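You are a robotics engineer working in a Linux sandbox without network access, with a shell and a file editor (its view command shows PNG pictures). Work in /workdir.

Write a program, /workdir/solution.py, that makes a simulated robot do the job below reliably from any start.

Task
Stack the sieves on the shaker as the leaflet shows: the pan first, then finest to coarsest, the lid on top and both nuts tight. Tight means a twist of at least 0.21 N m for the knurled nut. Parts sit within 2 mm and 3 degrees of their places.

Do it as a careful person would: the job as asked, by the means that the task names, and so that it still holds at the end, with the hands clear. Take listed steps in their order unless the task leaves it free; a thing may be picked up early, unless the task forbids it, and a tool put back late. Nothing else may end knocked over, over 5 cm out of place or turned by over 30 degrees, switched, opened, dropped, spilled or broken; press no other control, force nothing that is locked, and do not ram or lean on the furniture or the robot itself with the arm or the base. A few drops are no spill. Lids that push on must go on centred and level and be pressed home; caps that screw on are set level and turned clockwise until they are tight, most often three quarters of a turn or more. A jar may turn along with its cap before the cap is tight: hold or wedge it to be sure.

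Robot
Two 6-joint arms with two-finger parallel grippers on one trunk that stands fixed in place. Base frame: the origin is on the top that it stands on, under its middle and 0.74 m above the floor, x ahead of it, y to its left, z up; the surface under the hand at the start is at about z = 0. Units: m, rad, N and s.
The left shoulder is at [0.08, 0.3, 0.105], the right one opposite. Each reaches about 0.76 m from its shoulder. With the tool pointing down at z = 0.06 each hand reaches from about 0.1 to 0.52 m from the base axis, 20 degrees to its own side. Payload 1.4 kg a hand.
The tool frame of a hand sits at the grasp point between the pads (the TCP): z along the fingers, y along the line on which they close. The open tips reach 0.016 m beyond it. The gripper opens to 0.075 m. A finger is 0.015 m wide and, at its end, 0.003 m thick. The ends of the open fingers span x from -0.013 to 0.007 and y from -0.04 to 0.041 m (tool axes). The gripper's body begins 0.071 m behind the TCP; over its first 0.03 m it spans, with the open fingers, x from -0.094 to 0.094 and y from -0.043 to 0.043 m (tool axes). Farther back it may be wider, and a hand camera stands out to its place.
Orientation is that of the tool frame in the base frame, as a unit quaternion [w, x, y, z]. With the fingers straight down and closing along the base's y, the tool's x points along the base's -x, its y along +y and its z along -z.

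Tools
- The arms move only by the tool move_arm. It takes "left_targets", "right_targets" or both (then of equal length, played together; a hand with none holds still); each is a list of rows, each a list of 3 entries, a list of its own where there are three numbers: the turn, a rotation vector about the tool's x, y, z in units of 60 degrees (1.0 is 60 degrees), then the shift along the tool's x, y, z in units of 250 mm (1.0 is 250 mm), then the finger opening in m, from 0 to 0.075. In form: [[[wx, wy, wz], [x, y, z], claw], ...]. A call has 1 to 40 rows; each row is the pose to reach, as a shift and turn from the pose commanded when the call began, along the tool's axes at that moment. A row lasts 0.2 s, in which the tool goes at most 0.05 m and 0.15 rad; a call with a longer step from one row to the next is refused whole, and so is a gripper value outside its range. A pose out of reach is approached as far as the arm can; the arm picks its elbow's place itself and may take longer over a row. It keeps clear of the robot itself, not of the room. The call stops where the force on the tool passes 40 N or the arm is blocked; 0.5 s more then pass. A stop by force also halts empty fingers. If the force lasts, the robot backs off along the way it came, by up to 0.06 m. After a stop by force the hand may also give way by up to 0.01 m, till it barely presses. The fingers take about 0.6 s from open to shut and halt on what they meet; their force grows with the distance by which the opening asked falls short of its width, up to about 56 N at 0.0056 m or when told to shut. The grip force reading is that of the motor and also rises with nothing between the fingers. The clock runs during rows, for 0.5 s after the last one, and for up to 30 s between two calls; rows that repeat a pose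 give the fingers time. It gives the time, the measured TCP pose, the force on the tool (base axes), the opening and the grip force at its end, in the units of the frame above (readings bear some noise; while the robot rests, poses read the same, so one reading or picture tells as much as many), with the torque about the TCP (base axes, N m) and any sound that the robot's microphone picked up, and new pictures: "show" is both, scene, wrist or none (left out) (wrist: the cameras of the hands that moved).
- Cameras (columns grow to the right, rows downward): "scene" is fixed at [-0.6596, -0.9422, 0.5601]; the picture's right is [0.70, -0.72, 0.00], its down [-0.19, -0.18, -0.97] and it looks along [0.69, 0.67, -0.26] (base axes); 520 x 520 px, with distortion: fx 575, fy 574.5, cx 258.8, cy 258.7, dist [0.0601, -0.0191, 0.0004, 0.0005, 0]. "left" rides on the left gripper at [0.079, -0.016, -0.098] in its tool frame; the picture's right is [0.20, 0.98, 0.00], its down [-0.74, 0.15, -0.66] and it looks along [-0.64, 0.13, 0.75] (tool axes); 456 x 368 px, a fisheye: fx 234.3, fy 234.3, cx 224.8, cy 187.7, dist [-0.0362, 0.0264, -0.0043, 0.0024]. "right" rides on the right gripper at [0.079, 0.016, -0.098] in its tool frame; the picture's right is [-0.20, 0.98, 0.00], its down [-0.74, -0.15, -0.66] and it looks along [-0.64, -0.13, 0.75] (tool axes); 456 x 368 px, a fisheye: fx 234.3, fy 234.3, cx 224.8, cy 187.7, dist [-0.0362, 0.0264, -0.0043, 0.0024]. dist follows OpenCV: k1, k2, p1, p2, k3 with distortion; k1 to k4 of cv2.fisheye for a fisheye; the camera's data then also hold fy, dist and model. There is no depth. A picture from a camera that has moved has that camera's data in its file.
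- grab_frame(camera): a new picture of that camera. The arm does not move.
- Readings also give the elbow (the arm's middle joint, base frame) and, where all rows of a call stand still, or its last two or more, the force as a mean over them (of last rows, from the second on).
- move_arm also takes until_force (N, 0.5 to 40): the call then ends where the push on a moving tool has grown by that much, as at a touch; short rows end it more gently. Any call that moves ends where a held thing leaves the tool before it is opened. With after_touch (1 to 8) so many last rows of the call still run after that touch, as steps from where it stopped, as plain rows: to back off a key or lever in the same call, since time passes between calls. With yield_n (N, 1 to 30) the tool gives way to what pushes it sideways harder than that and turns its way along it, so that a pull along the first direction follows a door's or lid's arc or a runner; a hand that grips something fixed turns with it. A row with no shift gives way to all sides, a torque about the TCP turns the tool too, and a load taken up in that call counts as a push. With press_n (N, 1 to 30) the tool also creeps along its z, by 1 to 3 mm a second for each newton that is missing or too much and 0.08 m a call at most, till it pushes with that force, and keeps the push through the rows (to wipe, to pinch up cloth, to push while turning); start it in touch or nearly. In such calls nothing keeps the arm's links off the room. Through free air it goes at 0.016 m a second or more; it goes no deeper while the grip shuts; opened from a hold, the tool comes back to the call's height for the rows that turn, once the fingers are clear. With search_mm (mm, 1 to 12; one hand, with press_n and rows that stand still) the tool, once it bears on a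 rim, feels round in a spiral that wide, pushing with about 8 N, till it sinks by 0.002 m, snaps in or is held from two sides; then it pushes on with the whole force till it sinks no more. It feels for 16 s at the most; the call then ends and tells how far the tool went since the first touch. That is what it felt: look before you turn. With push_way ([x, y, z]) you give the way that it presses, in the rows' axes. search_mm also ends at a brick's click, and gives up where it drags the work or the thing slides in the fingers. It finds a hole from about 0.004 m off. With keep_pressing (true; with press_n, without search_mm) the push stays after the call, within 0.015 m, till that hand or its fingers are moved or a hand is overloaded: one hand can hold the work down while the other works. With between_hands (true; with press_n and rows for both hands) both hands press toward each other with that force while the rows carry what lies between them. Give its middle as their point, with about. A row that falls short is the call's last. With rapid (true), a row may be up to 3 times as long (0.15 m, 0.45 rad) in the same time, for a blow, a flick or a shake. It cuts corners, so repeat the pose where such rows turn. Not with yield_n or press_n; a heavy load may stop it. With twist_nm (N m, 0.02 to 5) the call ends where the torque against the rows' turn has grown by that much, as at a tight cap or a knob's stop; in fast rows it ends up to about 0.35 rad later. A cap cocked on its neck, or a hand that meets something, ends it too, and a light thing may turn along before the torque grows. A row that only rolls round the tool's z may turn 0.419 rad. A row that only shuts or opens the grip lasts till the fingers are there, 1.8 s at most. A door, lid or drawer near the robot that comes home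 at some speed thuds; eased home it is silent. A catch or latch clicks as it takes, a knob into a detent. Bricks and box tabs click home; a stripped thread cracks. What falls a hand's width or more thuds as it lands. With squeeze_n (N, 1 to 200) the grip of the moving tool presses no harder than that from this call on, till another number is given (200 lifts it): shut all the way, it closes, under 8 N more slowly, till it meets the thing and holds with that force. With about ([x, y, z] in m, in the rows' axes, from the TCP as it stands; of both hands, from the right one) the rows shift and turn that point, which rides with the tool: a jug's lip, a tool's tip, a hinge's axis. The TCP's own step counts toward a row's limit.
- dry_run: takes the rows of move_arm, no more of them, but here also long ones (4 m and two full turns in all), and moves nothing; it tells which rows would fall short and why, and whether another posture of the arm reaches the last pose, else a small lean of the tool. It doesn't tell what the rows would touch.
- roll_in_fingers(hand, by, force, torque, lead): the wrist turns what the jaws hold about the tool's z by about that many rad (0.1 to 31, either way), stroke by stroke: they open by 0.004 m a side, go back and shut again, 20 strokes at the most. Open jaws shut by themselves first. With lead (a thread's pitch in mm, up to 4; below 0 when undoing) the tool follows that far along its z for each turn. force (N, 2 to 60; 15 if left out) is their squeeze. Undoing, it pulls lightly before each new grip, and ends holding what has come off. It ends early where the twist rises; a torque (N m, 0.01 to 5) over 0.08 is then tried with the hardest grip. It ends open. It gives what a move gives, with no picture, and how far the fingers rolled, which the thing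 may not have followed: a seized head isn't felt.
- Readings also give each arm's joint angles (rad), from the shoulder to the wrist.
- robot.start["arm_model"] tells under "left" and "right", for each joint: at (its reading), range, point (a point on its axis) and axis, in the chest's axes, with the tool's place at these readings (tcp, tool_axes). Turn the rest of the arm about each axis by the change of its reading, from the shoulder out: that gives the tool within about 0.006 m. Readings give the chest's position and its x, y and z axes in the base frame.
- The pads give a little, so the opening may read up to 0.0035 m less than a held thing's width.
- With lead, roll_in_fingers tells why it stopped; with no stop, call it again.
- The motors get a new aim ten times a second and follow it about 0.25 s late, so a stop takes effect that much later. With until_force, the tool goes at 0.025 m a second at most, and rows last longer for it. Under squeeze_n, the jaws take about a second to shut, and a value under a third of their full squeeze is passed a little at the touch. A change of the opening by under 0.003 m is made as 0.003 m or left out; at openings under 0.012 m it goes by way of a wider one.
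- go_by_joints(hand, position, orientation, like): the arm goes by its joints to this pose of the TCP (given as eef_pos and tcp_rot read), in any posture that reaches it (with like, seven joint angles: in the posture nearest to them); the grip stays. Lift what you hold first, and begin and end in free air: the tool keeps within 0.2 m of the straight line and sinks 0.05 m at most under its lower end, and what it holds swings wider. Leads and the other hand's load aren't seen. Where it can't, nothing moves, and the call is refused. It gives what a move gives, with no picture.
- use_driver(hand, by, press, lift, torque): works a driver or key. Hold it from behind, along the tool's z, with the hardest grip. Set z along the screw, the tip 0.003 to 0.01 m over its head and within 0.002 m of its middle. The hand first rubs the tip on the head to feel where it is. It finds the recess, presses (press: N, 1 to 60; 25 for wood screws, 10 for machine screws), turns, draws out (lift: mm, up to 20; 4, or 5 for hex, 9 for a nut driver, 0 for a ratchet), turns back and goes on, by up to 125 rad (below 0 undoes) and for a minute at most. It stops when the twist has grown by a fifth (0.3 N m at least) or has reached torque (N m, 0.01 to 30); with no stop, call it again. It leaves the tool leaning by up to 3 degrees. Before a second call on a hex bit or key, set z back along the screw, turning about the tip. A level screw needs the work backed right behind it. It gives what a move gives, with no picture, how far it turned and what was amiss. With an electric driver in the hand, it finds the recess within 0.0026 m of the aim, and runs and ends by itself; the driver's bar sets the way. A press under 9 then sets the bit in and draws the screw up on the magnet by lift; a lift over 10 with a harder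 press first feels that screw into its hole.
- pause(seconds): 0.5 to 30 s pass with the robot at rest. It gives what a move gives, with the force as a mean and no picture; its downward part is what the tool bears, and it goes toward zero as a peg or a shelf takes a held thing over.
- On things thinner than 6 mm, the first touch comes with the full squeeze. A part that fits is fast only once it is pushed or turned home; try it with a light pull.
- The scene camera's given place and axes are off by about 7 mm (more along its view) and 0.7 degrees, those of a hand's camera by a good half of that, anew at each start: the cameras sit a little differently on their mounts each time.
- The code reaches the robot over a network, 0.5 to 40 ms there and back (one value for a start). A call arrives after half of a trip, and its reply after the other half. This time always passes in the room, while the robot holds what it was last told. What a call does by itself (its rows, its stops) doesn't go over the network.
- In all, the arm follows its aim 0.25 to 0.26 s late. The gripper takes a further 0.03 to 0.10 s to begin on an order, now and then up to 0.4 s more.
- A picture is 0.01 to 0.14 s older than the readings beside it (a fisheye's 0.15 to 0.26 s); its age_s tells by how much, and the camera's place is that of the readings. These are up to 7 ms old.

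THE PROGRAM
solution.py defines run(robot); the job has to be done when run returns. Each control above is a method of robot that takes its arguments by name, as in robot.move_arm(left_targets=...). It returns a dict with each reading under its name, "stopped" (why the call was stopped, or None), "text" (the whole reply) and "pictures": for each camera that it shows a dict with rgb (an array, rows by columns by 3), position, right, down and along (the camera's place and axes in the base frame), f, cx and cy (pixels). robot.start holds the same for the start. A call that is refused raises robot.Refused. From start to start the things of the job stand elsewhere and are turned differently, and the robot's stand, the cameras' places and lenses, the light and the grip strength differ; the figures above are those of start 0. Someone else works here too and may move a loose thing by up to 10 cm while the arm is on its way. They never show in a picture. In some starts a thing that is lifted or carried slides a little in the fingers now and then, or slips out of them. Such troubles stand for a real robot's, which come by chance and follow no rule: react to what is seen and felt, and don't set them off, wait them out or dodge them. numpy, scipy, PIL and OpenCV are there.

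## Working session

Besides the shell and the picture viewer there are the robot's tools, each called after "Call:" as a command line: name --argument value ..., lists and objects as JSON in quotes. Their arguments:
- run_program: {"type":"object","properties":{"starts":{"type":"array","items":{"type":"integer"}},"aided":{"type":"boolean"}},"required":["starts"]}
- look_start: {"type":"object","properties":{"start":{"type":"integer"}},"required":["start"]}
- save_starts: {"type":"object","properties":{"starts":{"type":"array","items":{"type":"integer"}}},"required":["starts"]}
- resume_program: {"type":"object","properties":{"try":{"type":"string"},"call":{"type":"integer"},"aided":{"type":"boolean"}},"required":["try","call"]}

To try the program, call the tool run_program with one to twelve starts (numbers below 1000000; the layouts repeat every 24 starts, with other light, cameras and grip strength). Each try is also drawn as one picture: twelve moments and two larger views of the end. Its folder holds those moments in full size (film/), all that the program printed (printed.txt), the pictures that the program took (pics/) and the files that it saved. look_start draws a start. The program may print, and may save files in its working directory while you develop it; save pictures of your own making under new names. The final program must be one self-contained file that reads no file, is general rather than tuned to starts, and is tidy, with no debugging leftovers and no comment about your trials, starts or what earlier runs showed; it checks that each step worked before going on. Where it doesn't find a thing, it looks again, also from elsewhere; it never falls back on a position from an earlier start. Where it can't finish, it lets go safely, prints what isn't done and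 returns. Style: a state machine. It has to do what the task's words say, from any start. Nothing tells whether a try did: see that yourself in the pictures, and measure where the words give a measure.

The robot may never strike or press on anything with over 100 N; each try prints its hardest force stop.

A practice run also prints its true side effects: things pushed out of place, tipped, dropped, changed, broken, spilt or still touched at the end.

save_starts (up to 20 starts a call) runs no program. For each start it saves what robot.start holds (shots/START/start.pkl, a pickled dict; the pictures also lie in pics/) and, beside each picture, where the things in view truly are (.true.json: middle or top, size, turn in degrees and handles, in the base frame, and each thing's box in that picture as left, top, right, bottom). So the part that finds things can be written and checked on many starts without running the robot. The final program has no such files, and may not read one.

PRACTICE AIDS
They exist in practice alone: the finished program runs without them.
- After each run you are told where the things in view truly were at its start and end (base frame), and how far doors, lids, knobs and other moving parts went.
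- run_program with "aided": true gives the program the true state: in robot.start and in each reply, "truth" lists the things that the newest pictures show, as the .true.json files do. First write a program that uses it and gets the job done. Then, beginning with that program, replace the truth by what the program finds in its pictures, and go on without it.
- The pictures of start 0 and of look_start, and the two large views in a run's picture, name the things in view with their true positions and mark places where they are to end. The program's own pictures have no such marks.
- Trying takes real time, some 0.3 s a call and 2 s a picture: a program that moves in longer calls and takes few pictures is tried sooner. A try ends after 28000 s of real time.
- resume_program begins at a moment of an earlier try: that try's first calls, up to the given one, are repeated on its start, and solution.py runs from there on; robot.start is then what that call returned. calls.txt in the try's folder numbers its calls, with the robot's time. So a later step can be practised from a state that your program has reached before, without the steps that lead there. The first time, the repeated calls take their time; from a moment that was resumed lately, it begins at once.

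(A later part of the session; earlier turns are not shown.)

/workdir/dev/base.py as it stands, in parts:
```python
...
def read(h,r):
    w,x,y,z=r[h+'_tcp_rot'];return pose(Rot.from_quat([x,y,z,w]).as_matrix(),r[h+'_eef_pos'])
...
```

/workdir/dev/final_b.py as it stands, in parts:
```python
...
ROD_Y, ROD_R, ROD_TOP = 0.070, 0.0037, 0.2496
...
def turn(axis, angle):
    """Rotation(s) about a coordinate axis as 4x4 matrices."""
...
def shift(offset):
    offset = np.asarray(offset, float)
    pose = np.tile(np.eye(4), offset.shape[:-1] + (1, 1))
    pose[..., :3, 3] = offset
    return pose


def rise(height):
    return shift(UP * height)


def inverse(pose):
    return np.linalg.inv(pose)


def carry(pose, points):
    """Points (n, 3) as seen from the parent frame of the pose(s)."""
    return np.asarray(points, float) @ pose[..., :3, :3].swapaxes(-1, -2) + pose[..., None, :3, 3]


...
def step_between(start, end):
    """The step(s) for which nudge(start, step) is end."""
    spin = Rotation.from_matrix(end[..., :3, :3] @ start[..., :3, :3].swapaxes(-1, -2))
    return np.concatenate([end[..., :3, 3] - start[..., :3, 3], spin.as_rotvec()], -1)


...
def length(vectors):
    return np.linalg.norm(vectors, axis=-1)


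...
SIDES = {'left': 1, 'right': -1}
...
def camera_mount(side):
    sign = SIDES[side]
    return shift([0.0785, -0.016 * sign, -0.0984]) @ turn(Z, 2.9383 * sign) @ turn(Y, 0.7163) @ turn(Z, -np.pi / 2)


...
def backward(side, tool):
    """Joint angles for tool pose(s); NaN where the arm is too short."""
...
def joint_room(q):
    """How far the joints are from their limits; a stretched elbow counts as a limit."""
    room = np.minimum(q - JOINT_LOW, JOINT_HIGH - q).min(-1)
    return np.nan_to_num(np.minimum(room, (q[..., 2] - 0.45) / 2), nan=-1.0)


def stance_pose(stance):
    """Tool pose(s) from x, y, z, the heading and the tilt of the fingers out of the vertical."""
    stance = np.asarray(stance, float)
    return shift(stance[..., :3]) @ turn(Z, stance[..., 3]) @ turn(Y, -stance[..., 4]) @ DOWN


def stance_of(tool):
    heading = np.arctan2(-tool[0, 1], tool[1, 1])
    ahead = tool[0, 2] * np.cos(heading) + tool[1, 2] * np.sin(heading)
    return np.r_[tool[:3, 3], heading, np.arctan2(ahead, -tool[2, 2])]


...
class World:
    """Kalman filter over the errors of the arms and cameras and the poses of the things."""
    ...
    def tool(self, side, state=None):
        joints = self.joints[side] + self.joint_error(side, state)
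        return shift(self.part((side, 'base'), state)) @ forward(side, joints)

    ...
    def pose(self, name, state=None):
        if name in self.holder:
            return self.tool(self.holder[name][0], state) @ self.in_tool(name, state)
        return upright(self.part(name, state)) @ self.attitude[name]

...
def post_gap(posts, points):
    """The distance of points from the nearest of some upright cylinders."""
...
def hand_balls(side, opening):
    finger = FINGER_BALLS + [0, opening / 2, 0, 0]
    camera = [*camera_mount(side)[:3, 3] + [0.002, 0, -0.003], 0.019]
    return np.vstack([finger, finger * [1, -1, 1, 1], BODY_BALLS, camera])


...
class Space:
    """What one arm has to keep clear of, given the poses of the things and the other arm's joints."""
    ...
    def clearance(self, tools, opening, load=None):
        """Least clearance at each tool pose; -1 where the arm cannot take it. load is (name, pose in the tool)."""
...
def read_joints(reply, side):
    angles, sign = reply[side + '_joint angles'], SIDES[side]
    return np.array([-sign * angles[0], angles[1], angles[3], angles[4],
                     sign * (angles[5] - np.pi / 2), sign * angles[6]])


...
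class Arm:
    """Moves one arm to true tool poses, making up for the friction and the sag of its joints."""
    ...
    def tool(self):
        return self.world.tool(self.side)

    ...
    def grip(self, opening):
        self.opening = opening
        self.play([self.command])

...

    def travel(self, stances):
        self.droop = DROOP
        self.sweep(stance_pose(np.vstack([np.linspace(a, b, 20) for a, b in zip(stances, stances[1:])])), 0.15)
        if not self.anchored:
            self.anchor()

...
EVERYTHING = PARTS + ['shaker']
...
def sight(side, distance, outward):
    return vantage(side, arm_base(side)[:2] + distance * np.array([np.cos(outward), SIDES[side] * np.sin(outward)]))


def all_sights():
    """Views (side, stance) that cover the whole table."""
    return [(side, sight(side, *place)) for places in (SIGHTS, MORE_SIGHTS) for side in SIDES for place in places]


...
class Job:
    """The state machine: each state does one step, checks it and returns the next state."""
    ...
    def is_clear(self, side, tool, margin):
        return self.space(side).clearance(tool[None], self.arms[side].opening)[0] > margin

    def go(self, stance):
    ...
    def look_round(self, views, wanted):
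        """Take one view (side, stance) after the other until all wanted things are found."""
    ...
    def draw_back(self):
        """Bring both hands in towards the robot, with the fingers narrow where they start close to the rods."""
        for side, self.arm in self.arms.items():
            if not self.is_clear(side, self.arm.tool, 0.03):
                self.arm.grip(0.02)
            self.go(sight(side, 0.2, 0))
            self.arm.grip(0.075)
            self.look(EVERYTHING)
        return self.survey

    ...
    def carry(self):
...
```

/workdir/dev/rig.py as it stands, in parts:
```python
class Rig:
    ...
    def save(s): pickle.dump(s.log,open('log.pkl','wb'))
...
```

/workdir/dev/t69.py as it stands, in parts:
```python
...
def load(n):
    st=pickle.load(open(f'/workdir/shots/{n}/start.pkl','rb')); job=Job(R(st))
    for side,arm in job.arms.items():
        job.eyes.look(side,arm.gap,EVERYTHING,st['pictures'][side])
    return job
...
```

```bash
cd /workdir && export OMP_NUM_THREADS=1 OPENBLAS_NUM_THREADS=1
python - <<'E'
import pickle,numpy as np,os
rows=[]
for n in sorted(map(int,os.listdir('shots'))):
    if n%24 not in (3,4,15,17): continue
    st=pickle.load(open(f'shots/{n}/start.pkl','rb'))
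    rows.append((n%24,n,st['left_eef_pos'],st['left_wrist_force'],st['left_finger_gap'],st['left_joint angles']))
for l in (3,4,15,17):
    r=[x for x in rows if x[0]==l]
    L=np.median([x[2] for x in r],0)
    print(l,len(r),L, 'typical', r[0][1:])
    for x in r:
        if np.abs(np.array(x[2])-L).max()>.01: print('   ',*x[1:])
E
```

```text
3 17 [0.3979 0.2985 0.1421] typical (3, [0.3972, 0.2944, 0.1429], [-0.4, 0.0, 0.4], 0.0749, [0.009, 0.433, 0.0, 1.225, 1.48, 1.557, 0.014])
    2211 [0.4203, 0.2855, 0.1337] [-0.4, -0.2, 0.0] 0.0749 [0.024, 0.45, 0.0, 1.225, 1.386, 1.555, 0.075]
    2235 [0.4201, 0.2855, 0.1339] [0.0, -0.7, 0.3] 0.075 [0.024, 0.45, 0.0, 1.225, 1.386, 1.555, 0.075]
4 27 [0.3971 0.2985 0.1391] typical (4, [0.3977, 0.2981, 0.1325], [0.7, 0.3, -0.3], 0.0749, [-0.002, 0.447, 0.0, 1.248, 1.459, 1.559, 0.016])
    124 [0.4175, 0.2818, 0.1282] [-0.4, 0.7, -0.4] 0.075 [0.028, 0.443, 0.0, 1.258, 1.367, 1.543, 0.082]
    1012 [0.3393, 0.3345, 0.2227] [-4.7, 0.5, 0.4] 0.0751 [-0.024, 0.145, 0.0, 1.265, 1.597, 1.665, -0.278]
    1084 [0.4174, 0.2819, 0.1284] [0.0, 0.6, -0.3] 0.0749 [0.028, 0.443, 0.0, 1.258, 1.367, 1.543, 0.082]
    2068 [0.4177, 0.2817, 0.1282] [-0.2, -0.2, -1.0] 0.075 [0.028, 0.443, 0.0, 1.258, 1.367, 1.543, 0.082]
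    2116 [0.4177, 0.2819, 0.1283] [-0.6, -0.5, -0.4] 0.075 [0.028, 0.443, 0.0, 1.258, 1.367, 1.543, 0.082]
    2356 [0.4176, 0.2818, 0.1283] [-0.5, -0.3, 0.1] 0.075 [0.028, 0.443, 0.0, 1.258, 1.367, 1.543, 0.082]
    2404 [0.4175, 0.2818, 0.1284] [-0.3, 0.1, -0.3] 0.075 [0.028, 0.443, 0.0, 1.258, 1.367, 1.543, 0.082]
    2452 [0.4174, 0.2817, 0.1282] [0.7, -0.2, -0.5] 0.075 [0.028, 0.443, 0.0, 1.258, 1.367, 1.543, 0.082]
    2476 [0.4176, 0.2817, 0.1282] [-0.3, 0.4, -0.4] 0.0751 [0.028, 0.443, 0.0, 1.258, 1.367, 1.543, 0.082]
15 26 [0.3981  0.29795 0.1156 ] typical (15, [0.4019, 0.3001, 0.1159], [-0.5, -0.2, 0.5], 0.0749, [0.003, 0.445, 0.0, 1.316, 1.381, 1.583, 0.012])
    1119 [0.4466, 0.2433, 0.1242] [-0.6, -0.6, 0.6] 0.0749 [0.079, 0.426, 0.0, 1.304, 1.197, 1.484, 0.269]
    2055 [0.4467, 0.2429, 0.124] [-0.2, -1.0, -0.2] 0.075 [0.079, 0.426, 0.0, 1.304, 1.197, 1.484, 0.269]
    2079 [0.4949, 0.3964, 0.1213] [1.1, 1.1, 0.7] 0.0749 [-0.136, 0.456, 0.0, 1.302, 0.984, 1.672, -0.459]
17 16 [0.38835 0.22055 0.12495] typical (17, [0.3887, 0.2209, 0.1237], [0.1, -0.2, -0.2], 0.0751, [0.216, 0.44, 0.0, 1.293, 1.421, 1.583, 0.199])
```

```bash
cd /workdir && export OMP_NUM_THREADS=1 OPENBLAS_NUM_THREADS=1 && python - <<'E'
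import pickle,numpy as np
from PIL import Image,ImageDraw
ns=[2211,2079,2055,2068]
im=Image.new('RGB',((456+520)*2,520*2));d=ImageDraw.Draw(im)
for i,n in enumerate(ns):
    st=pickle.load(open(f'shots/{n}/start.pkl','rb'))
    x,y=976*(i%2),520*(i//2)
    im.paste(Image.fromarray(st['pictures']['scene']['rgb']),(x,y))
    im.paste(Image.fromarray(st['pictures']['left']['rgb']),(x+520,y))
    d.text((x+3,y+3),str(n),fill=(255,0,0))
im.save('view/a.png')
E
python dev/t69.py 2211 2235 2079 2055 1119 1012 2068 2116
```

```text
2211 known ['black sieve', 'lid', 'shaker', 'yellow sieve']
 shaker [0.3796 0.1999 0.    ] 0.02386751481069726
  left stance [0.4323 0.2752 0.1357 0.1203 0.1185] clear -0.0065 -0.0065
   rod top in tool [ 0.0406 -0.0039 -0.1195]
   rod top in tool [ 0.0547 -0.1431 -0.1151]
[[0.4323 0.2752 0.1357 0.1203 0.1185]
 [0.4024 0.3478 0.14   0.2199 0.033 ]
 [0.2625 0.3371 0.1487 0.0415 0.0618]
 [0.23   0.3    0.15   0.     0.06  ]]
[-7. -3.  5. 15. 25. 29. 34. 41. 41. 30. 28. 29. 29. 28. 29. 39. 39. 38. 39. 40. 37. 34. 32. 30.]
2235 known ['black sieve', 'lid', 'shaker', 'yellow sieve']
 shaker [0.365  0.211  0.0001] -0.07538636615048344
  left stance [0.4308 0.2819 0.1318 0.0367 0.1223] clear -0.0114 -0.0114
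   rod top in tool [ 0.0459 -0.0037 -0.1244]
   rod top in tool [ 0.0622 -0.1428 -0.1207]
[[ 0.4308  0.2819  0.1318  0.0367  0.1223]
 [ 0.4019  0.354   0.1608 -0.1052  0.2864]
 [ 0.296   0.3666  0.168  -0.0652  0.3081]
 [ 0.23    0.3     0.15    0.      0.06  ]]
[-13.  -2.   7.  17.  14.  15.  20.  28.  28.  28.  28.  30.  30.  33.  36.  43.  43.  37.  33.  31.  32.  35.  37.  34.]
2079 known ['black sieve']
2055 known ['lid', 'yellow sieve']
1119 known ['lid', 'yellow sieve']
1012 known ['black sieve', 'first nut', 'lid', 'ring 2', 'shaker', 'yellow sieve']
 shaker [0.3745 0.21   0.0001] 0.00989410639327597
  left stance [ 0.3438  0.334   0.2253 -0.227   0.1367] clear -1.0000 -1.0000
   rod top in tool [-0.0449 -0.0424 -0.0245]
   rod top in tool [-0.0799 -0.1773 -0.0379]
[[ 0.3438  0.334   0.2253 -0.227   0.1367]
 [ 0.3372  0.3496  0.1923 -0.1869  0.1423]
 [ 0.2935  0.3556  0.1648 -0.2871  0.1   ]
 [ 0.23    0.3     0.15    0.      0.06  ]]
[-1000. -1000. -1000. -1000. -1000. -1000. -1000.    23.    23.    21.    19.    16.    14.    12.    13.    16.    16.    16.    19.    23.    29.    35.    38.    34.]
2068 known ['black sieve', 'blue sieve', 'lid', 'shaker', 'yellow sieve']
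 shaker [0.3718 0.2098 0.0001] -0.007014035167464738
  left stance [0.4228 0.2802 0.1301 0.0367 0.0997] clear -0.0064 -0.0064
   rod top in tool [ 0.0385 -0.0036 -0.1241]
   rod top in tool [ 0.0452 -0.1434 -0.1189]
[[ 0.4228  0.2802  0.1301  0.0367  0.0997]
 [ 0.376   0.3485  0.1382  0.1534  0.0113]
 [ 0.2483  0.3615  0.145  -0.0195  0.0698]
 [ 0.23    0.3     0.15    0.      0.06  ]]
[-7. -7.  2. 12. 10. 11. 16. 23. 23. 23. 27. 30. 32. 33. 41. 47. 47. 43. 40. 38. 36. 35. 35. 35.]
2116 known ['black sieve', 'blue sieve', 'lid', 'shaker', 'yellow sieve']
 shaker [0.3725 0.211  0.0001] -0.012765668278744547
  left stance [0.4236 0.2809 0.1301 0.037  0.1028] clear -0.0074 -0.0074
   rod top in tool [ 0.0377 -0.0027 -0.1242]
   rod top in tool [ 0.0452 -0.1424 -0.1195]
[[ 0.4236  0.2809  0.1301  0.037   0.1028]
 [ 0.3804  0.35    0.1383  0.1553  0.0151]
 [ 0.2494  0.3619  0.145  -0.0189  0.0712]
 [ 0.23    0.3     0.15    0.      0.06  ]]
[-7. -7.  1. 11. 12. 13. 17. 24. 24. 23. 27. 30. 32. 33. 40. 47. 47. 44. 41. 38. 36. 35. 34. 35.]
```

View /workdir/view/a.png

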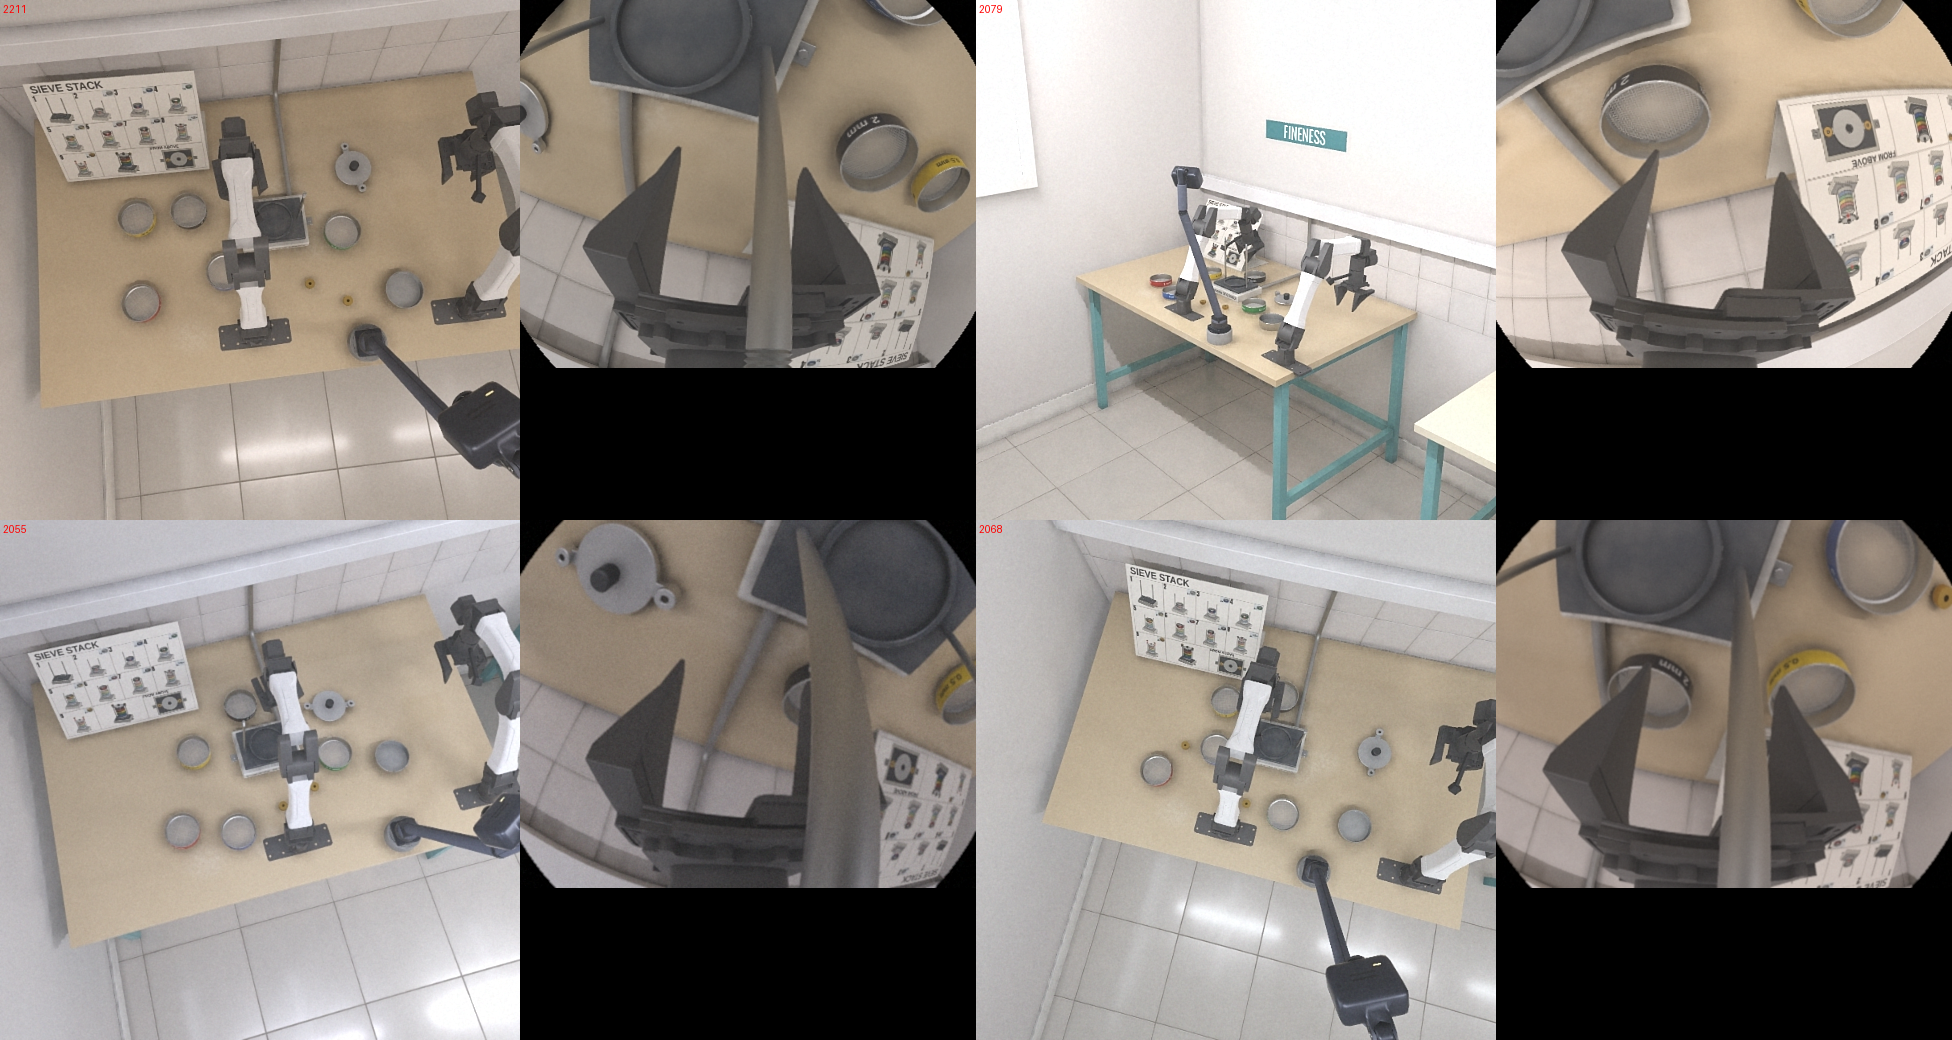

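```bash
cd /workdir && export OMP_NUM_THREADS=1 OPENBLAS_NUM_THREADS=1 && cat > dev/t71.py <<'E'
# climb-out paths: joint room and clearance from the rods
exec(open('/workdir/dev/lib.py').read())
SH={3:.21,4:.21,15:.31,17:.21}
def climb(side,tool,TILT,TOP,p):
    pivot=shift(camera_mount(side)[:3,3])
    tilt=TILT-stance_of(tool)[4];height=max(TOP-(tool@pivot)[2,3],.03)
    return np.array([rise(k**p*height)@tool@pivot@turn(Y,-k*tilt)@inverse(pivot) for k in np.linspace(0,1,13)])
for TILT,TOP,p in ((.8,.315,1),(.9,.315,1),(1.0,.315,1)):
  print(TILT,TOP,p)
  for n,side in [(0,'left'),(0,'right'),(6,'right'),(12,'left')]+[(n,'left') for n in (3,4,15,17,124,2211,1012,1119,2079)]:
    st=pickle.load(open(f'/workdir/shots/{n}/start.pkl','rb'))
    w=World({s:read_joints(st,s) for s in SIDES});tool=w.tool(side)
    up=climb(side,tool,TILT,TOP,p);top=stance_of(up[-1]);home=np.r_[.23,.3*SIDES[side],top[2],0,TILT]
    back=stance_pose(np.linspace(top,home,8));down=stance_pose(np.linspace(home,sight(side,.2,0),8))
    sp=Space(w,side,{'shaker':shift([.368,SH.get(n%24,0),0])});sp.fence_y=1;sp.fence_x[:]=.6
    b=hand_balls(side,.02)
    rod=lambda T:((post_gap(sp.posts[-2:],carry(T,b[:,:3]))-b[:,3]).min(1)*1000).round()
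    print(n,side,'top',top.round(2),'room',*[joint_room(backward(side,T)).min().round(2) for T in (up[2:],back,down)],'rod',rod(up)[:9],rod(back).min(),'clear',sp.clearance(back,.02).min().round(3),sp.clearance(down,.02).min().round(3))
E
python dev/t71.py; python dev/t69.py 12
```

```text
0.8 0.315 1
0 left top [0.44 0.29 0.3  0.   0.8 ] room 0.19 0.17 0.1 rod [179. 179. 179. 179. 180. 180. 182. 185. 188.] 202.0 clear 0.081 0.037
0 right top [ 0.45 -0.3   0.3  -0.01  0.8 ] room 0.15 0.17 0.1 rod [180. 181. 181. 181. 181. 182. 184. 187. 190.] 203.0 clear 0.081 0.037
6 right top [ 0.24 -0.63  0.3  -0.01  0.8 ] room -0.35 -0.37 0.1 rod [521. 521. 521. 521. 521. 523. 525. 528. 531.] 249.0 clear -1.0 0.037
12 left top [0.24 0.52 0.3  0.01 0.8 ] room -0.03 -0.04 0.1 rod [415. 415. 415. 415. 416. 417. 420. 424. 428.] 249.0 clear -1.0 0.037
3 left top [0.44 0.3  0.3  0.   0.8 ] room 0.1 0.17 0.1 rod [ 6. 13. 18. 19. 24. 27. 32. 39. 44.] 39.0 clear 0.039 0.037
4 left top [0.45 0.3  0.3  0.02 0.8 ] room 0.12 0.17 0.1 rod [ 4.  8. 16. 20. 22. 28. 32. 38. 42.] 39.0 clear 0.039 0.037
15 left top [0.45 0.3  0.3  0.01 0.8 ] room 0.19 0.17 0.1 rod [30. 31. 31. 31. 31. 34. 40. 46. 50.] 59.0 clear 0.059 0.037
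17 left top [ 0.44  0.22  0.3  -0.02  0.8 ] room 0.15 0.17 0.1 rod [22. 23. 23. 23. 24. 29. 37. 42. 50.] 42.0 clear 0.042 0.037
124 left top [0.46 0.29 0.3  0.05 0.8 ] room 0.2 0.17 0.11 rod [-7. -6. -1.  7. 16. 21. 24. 28. 33.] 38.0 clear 0.038 0.037
2211 left top [0.46 0.29 0.3  0.05 0.8 ] room 0.19 0.17 0.11 rod [-7. -6.  2. 10. 17. 19. 23. 27. 32.] 38.0 clear 0.038 0.037
1012 left top [ 0.37  0.32  0.33 -0.24  0.8 ] room -0.01 0.08 0.06 rod [10. 14. 20. 21. 24. 26. 28. 31. 36.] 68.0 clear 0.068 0.037
1119 left top [0.47 0.26 0.3  0.17 0.8 ] room 0.33 0.17 0.11 rod [-7. -8. -8. -5.  2.  3.  6. 12. 18.] 43.0 clear 0.043 0.037
2079 left top [ 0.51  0.38  0.31 -0.26  0.81] room 0.22 0.08 0.1 rod [-5. -5. -5. -5. -5. -5. -5. -1.  8.] 51.0 clear 0.051 0.037
0.9 0.315 1
0 left top [0.45 0.29 0.32 0.   0.9 ] room 0.2 0.23 0.11 rod [179. 179. 179. 179. 180. 181. 183. 186. 189.] 202.0 clear 0.089 0.037
0 right top [ 0.45 -0.3   0.32 -0.01  0.9 ] room 0.17 0.23 0.11 rod [180. 181. 181. 181. 181. 183. 185. 188. 191.] 203.0 clear 0.089 0.037
6 right top [ 0.24 -0.63  0.32 -0.01  0.9 ] room -0.34 -0.36 0.11 rod [521. 521. 521. 521. 522. 524. 526. 530. 534.] 252.0 clear -1.0 0.037
12 left top [0.24 0.52 0.32 0.01 0.9 ] room -0.01 -0.03 0.11 rod [415. 415. 415. 415. 416. 418. 422. 426. 431.] 252.0 clear -1.0 0.037
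3 left top [0.44 0.3  0.32 0.   0.9 ] room 0.12 0.23 0.11 rod [ 6. 14. 18. 20. 25. 29. 34. 42. 46.] 52.0 clear 0.052 0.037
4 left top [0.45 0.3  0.32 0.02 0.9 ] room 0.14 0.23 0.11 rod [ 4.  9. 17. 20. 23. 29. 34. 38. 42.] 52.0 clear 0.052 0.037
15 left top [0.45 0.3  0.32 0.01 0.9 ] room 0.2 0.23 0.11 rod [30. 31. 31. 31. 31. 35. 41. 46. 50.] 68.0 clear 0.068 0.037
17 left top [ 0.44  0.22  0.32 -0.02  0.9 ] room 0.16 0.23 0.11 rod [22. 23. 23. 23. 25. 31. 39. 45. 54.] 54.0 clear 0.054 0.037
124 left top [0.46 0.29 0.31 0.05 0.9 ] room 0.22 0.23 0.12 rod [-7. -5. -1.  8. 17. 21. 24. 28. 33.] 51.0 clear 0.051 0.037
2211 left top [0.46 0.29 0.31 0.05 0.9 ] room 0.2 0.23 0.11 rod [-7. -5.  2. 11. 17. 19. 23. 27. 32.] 52.0 clear 0.052 0.037
1012 left top [ 0.37  0.31  0.34 -0.24  0.9 ] room -0.0 0.14 0.08 rod [10. 15. 20. 22. 24. 26. 29. 34. 41.] 81.0 clear 0.081 0.037
1119 left top [0.47 0.26 0.31 0.17 0.9 ] room 0.37 0.23 0.12 rod [-7. -8. -9. -5.  2.  3.  6. 12. 18.] 48.0 clear 0.048 0.037
2079 left top [ 0.51  0.37  0.32 -0.26  0.91] room 0.28 0.19 0.11 rod [-5. -5. -5. -5. -5. -5. -5. -1.  8.] 50.0 clear 0.05 0.037
1.0 0.315 1
0 left top [0.44 0.29 0.33 0.   1.  ] room 0.22 0.29 0.12 rod [179. 179. 179. 179. 180. 181. 183. 187. 191.] 202.0 clear 0.098 0.037
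0 right top [ 0.45 -0.3   0.33 -0.01  1.  ] room 0.18 0.29 0.12 rod [180. 181. 181. 181. 181. 183. 185. 189. 193.] 203.0 clear 0.098 0.037
6 right top [ 0.24 -0.63  0.33 -0.01  1.  ] room -0.33 -0.35 0.12 rod [521. 521. 521. 521. 522. 524. 528. 532. 537.] 256.0 clear -1.0 0.037
12 left top [0.24 0.52 0.33 0.01 1.  ] room -0.0 -0.02 0.12 rod [415. 415. 415. 415. 417. 419. 423. 428. 434.] 256.0 clear -1.0 0.037
3 left top [0.44 0.3  0.33 0.   1.  ] room 0.13 0.29 0.12 rod [ 6. 14. 18. 21. 26. 30. 37. 42. 46.] 63.0 clear 0.063 0.037
4 left top [0.45 0.3  0.33 0.02 1.  ] room 0.15 0.29 0.12 rod [ 4.  9. 17. 20. 24. 30. 34. 38. 42.] 61.0 clear 0.061 0.037
15 left top [0.45 0.3  0.33 0.01 1.  ] room 0.22 0.29 0.12 rod [30. 31. 31. 31. 32. 36. 43. 46. 50.] 70.0 clear 0.07 0.037
17 left top [ 0.44  0.22  0.33 -0.02  1.  ] room 0.18 0.29 0.12 rod [22. 23. 23. 23. 26. 32. 40. 48. 57.] 67.0 clear 0.067 0.037
124 left top [0.46 0.29 0.33 0.05 1.  ] room 0.23 0.29 0.12 rod [-7. -5. -0.  9. 18. 21. 24. 28. 33.] 56.0 clear 0.056 0.037
2211 left top [0.46 0.29 0.33 0.05 1.  ] room 0.22 0.29 0.12 rod [-7. -5.  3. 12. 17. 19. 23. 27. 32.] 55.0 clear 0.055 0.037
1012 left top [ 0.37  0.31  0.35 -0.24  1.  ] room 0.01 0.21 0.09 rod [10. 15. 20. 23. 25. 28. 31. 38. 48.] 93.0 clear 0.093 0.037
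1119 left top [0.47 0.26 0.33 0.17 1.  ] room 0.39 0.3 0.12 rod [-7. -8. -9. -4.  2.  3.  6. 11. 18.] 47.0 clear 0.047 0.037
2079 left top [ 0.51  0.37  0.33 -0.26  1.01] room 0.34 0.27 0.12 rod [-5. -5. -5. -5. -5. -5. -5. -1.  7.] 49.0 clear 0.049 0.037
12 known ['blue sieve', 'first nut', 'lid', 'red sieve', 'ring 1', 'shaker', 'yellow sieve']
 shaker [0.3833 0.216  0.    ] 0.04401917546925201
```

```bash
cd /workdir && export OMP_NUM_THREADS=1 OPENBLAS_NUM_THREADS=1 && python - <<'E'
def sub(path,old,new):
    s=open(path).read(); assert s.count(old)==1,(path,old); open(path,'w').write(s.replace(old,new))
sub('dev/src/70_job.py','''        """Bring both hands in towards the robot, with the fingers narrow where they start close to the rods."""
        for side, self.arm in self.arms.items():
            if not self.is_clear(side, self.arm.tool, 0.03):
                self.arm.grip(0.02)
            self.go(sight(side, 0.2, 0))
''','''        """Bring both hands in towards the robot; one that may be among the shaker's rods comes back over them."""
        for side, self.arm in self.arms.items():
            home = sight(side, 0.2, 0)
            seen_clear = 'shaker' not in self.eyes.lost and self.is_clear(side, self.arm.tool, 0.03)
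            if not seen_clear and self.arm.tool[X, 3] > home[X] + 0.05:
                self.arm.grip(0.02)
                self.arm.climb(ROD_TOP + 0.06, 0.9)
                top = stance_of(self.arm.tool)
                self.arm.travel([top, np.r_[home[:2], top[2], home[3], top[4]]])
            self.go(home)
''')
sub('dev/src/50_arm.py','''    def travel(self, stances):
''','''    def climb(self, height, tilt):
        """Take the camera straight up to a height, while the fingers swing out and away from it to this tilt."""
        pivot = shift(camera_mount(self.side)[:3, 3])
        up, out = max(height - (self.tool @ pivot)[2, 3], 0.02), tilt - stance_of(self.tool)[4]
        self.sweep(np.array([rise(share * up) @ self.tool @ pivot @ turn(Y, -share * out) @ inverse(pivot)
                             for share in np.linspace(0, 1, 13)]), 0.08)

    def travel(self, stances):
''')
E
cat > dev/opening.py <<'E'
_sweep=Arm.sweep
def sweep(self,tools,speed):
    _sweep(self,tools,speed)
    miss=step_between(self.tool,tools[-1])
    print(self.side,'at',stance_of(self.tool).round(2),'miss mm',(miss[:3]*1000).round(0),'deg %.1f'%np.degrees(length(miss[3:])),'force',self.reply[self.side+'_wrist_force'])
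Arm.sweep=sweep
def survey(self):
    Arm.sweep=_sweep
    self.look_round(all_sights(), EVERYTHING)
    print('missing',sorted(self.eyes.lost&set(EVERYTHING)),'shaker',self.world.pose('shaker')[:2,3].round(4))
    return None
Job.survey=survey
Job.report=lambda self:None
E
./dev/make.sh dev/opening.py
```

```text
2301 solution.py
```

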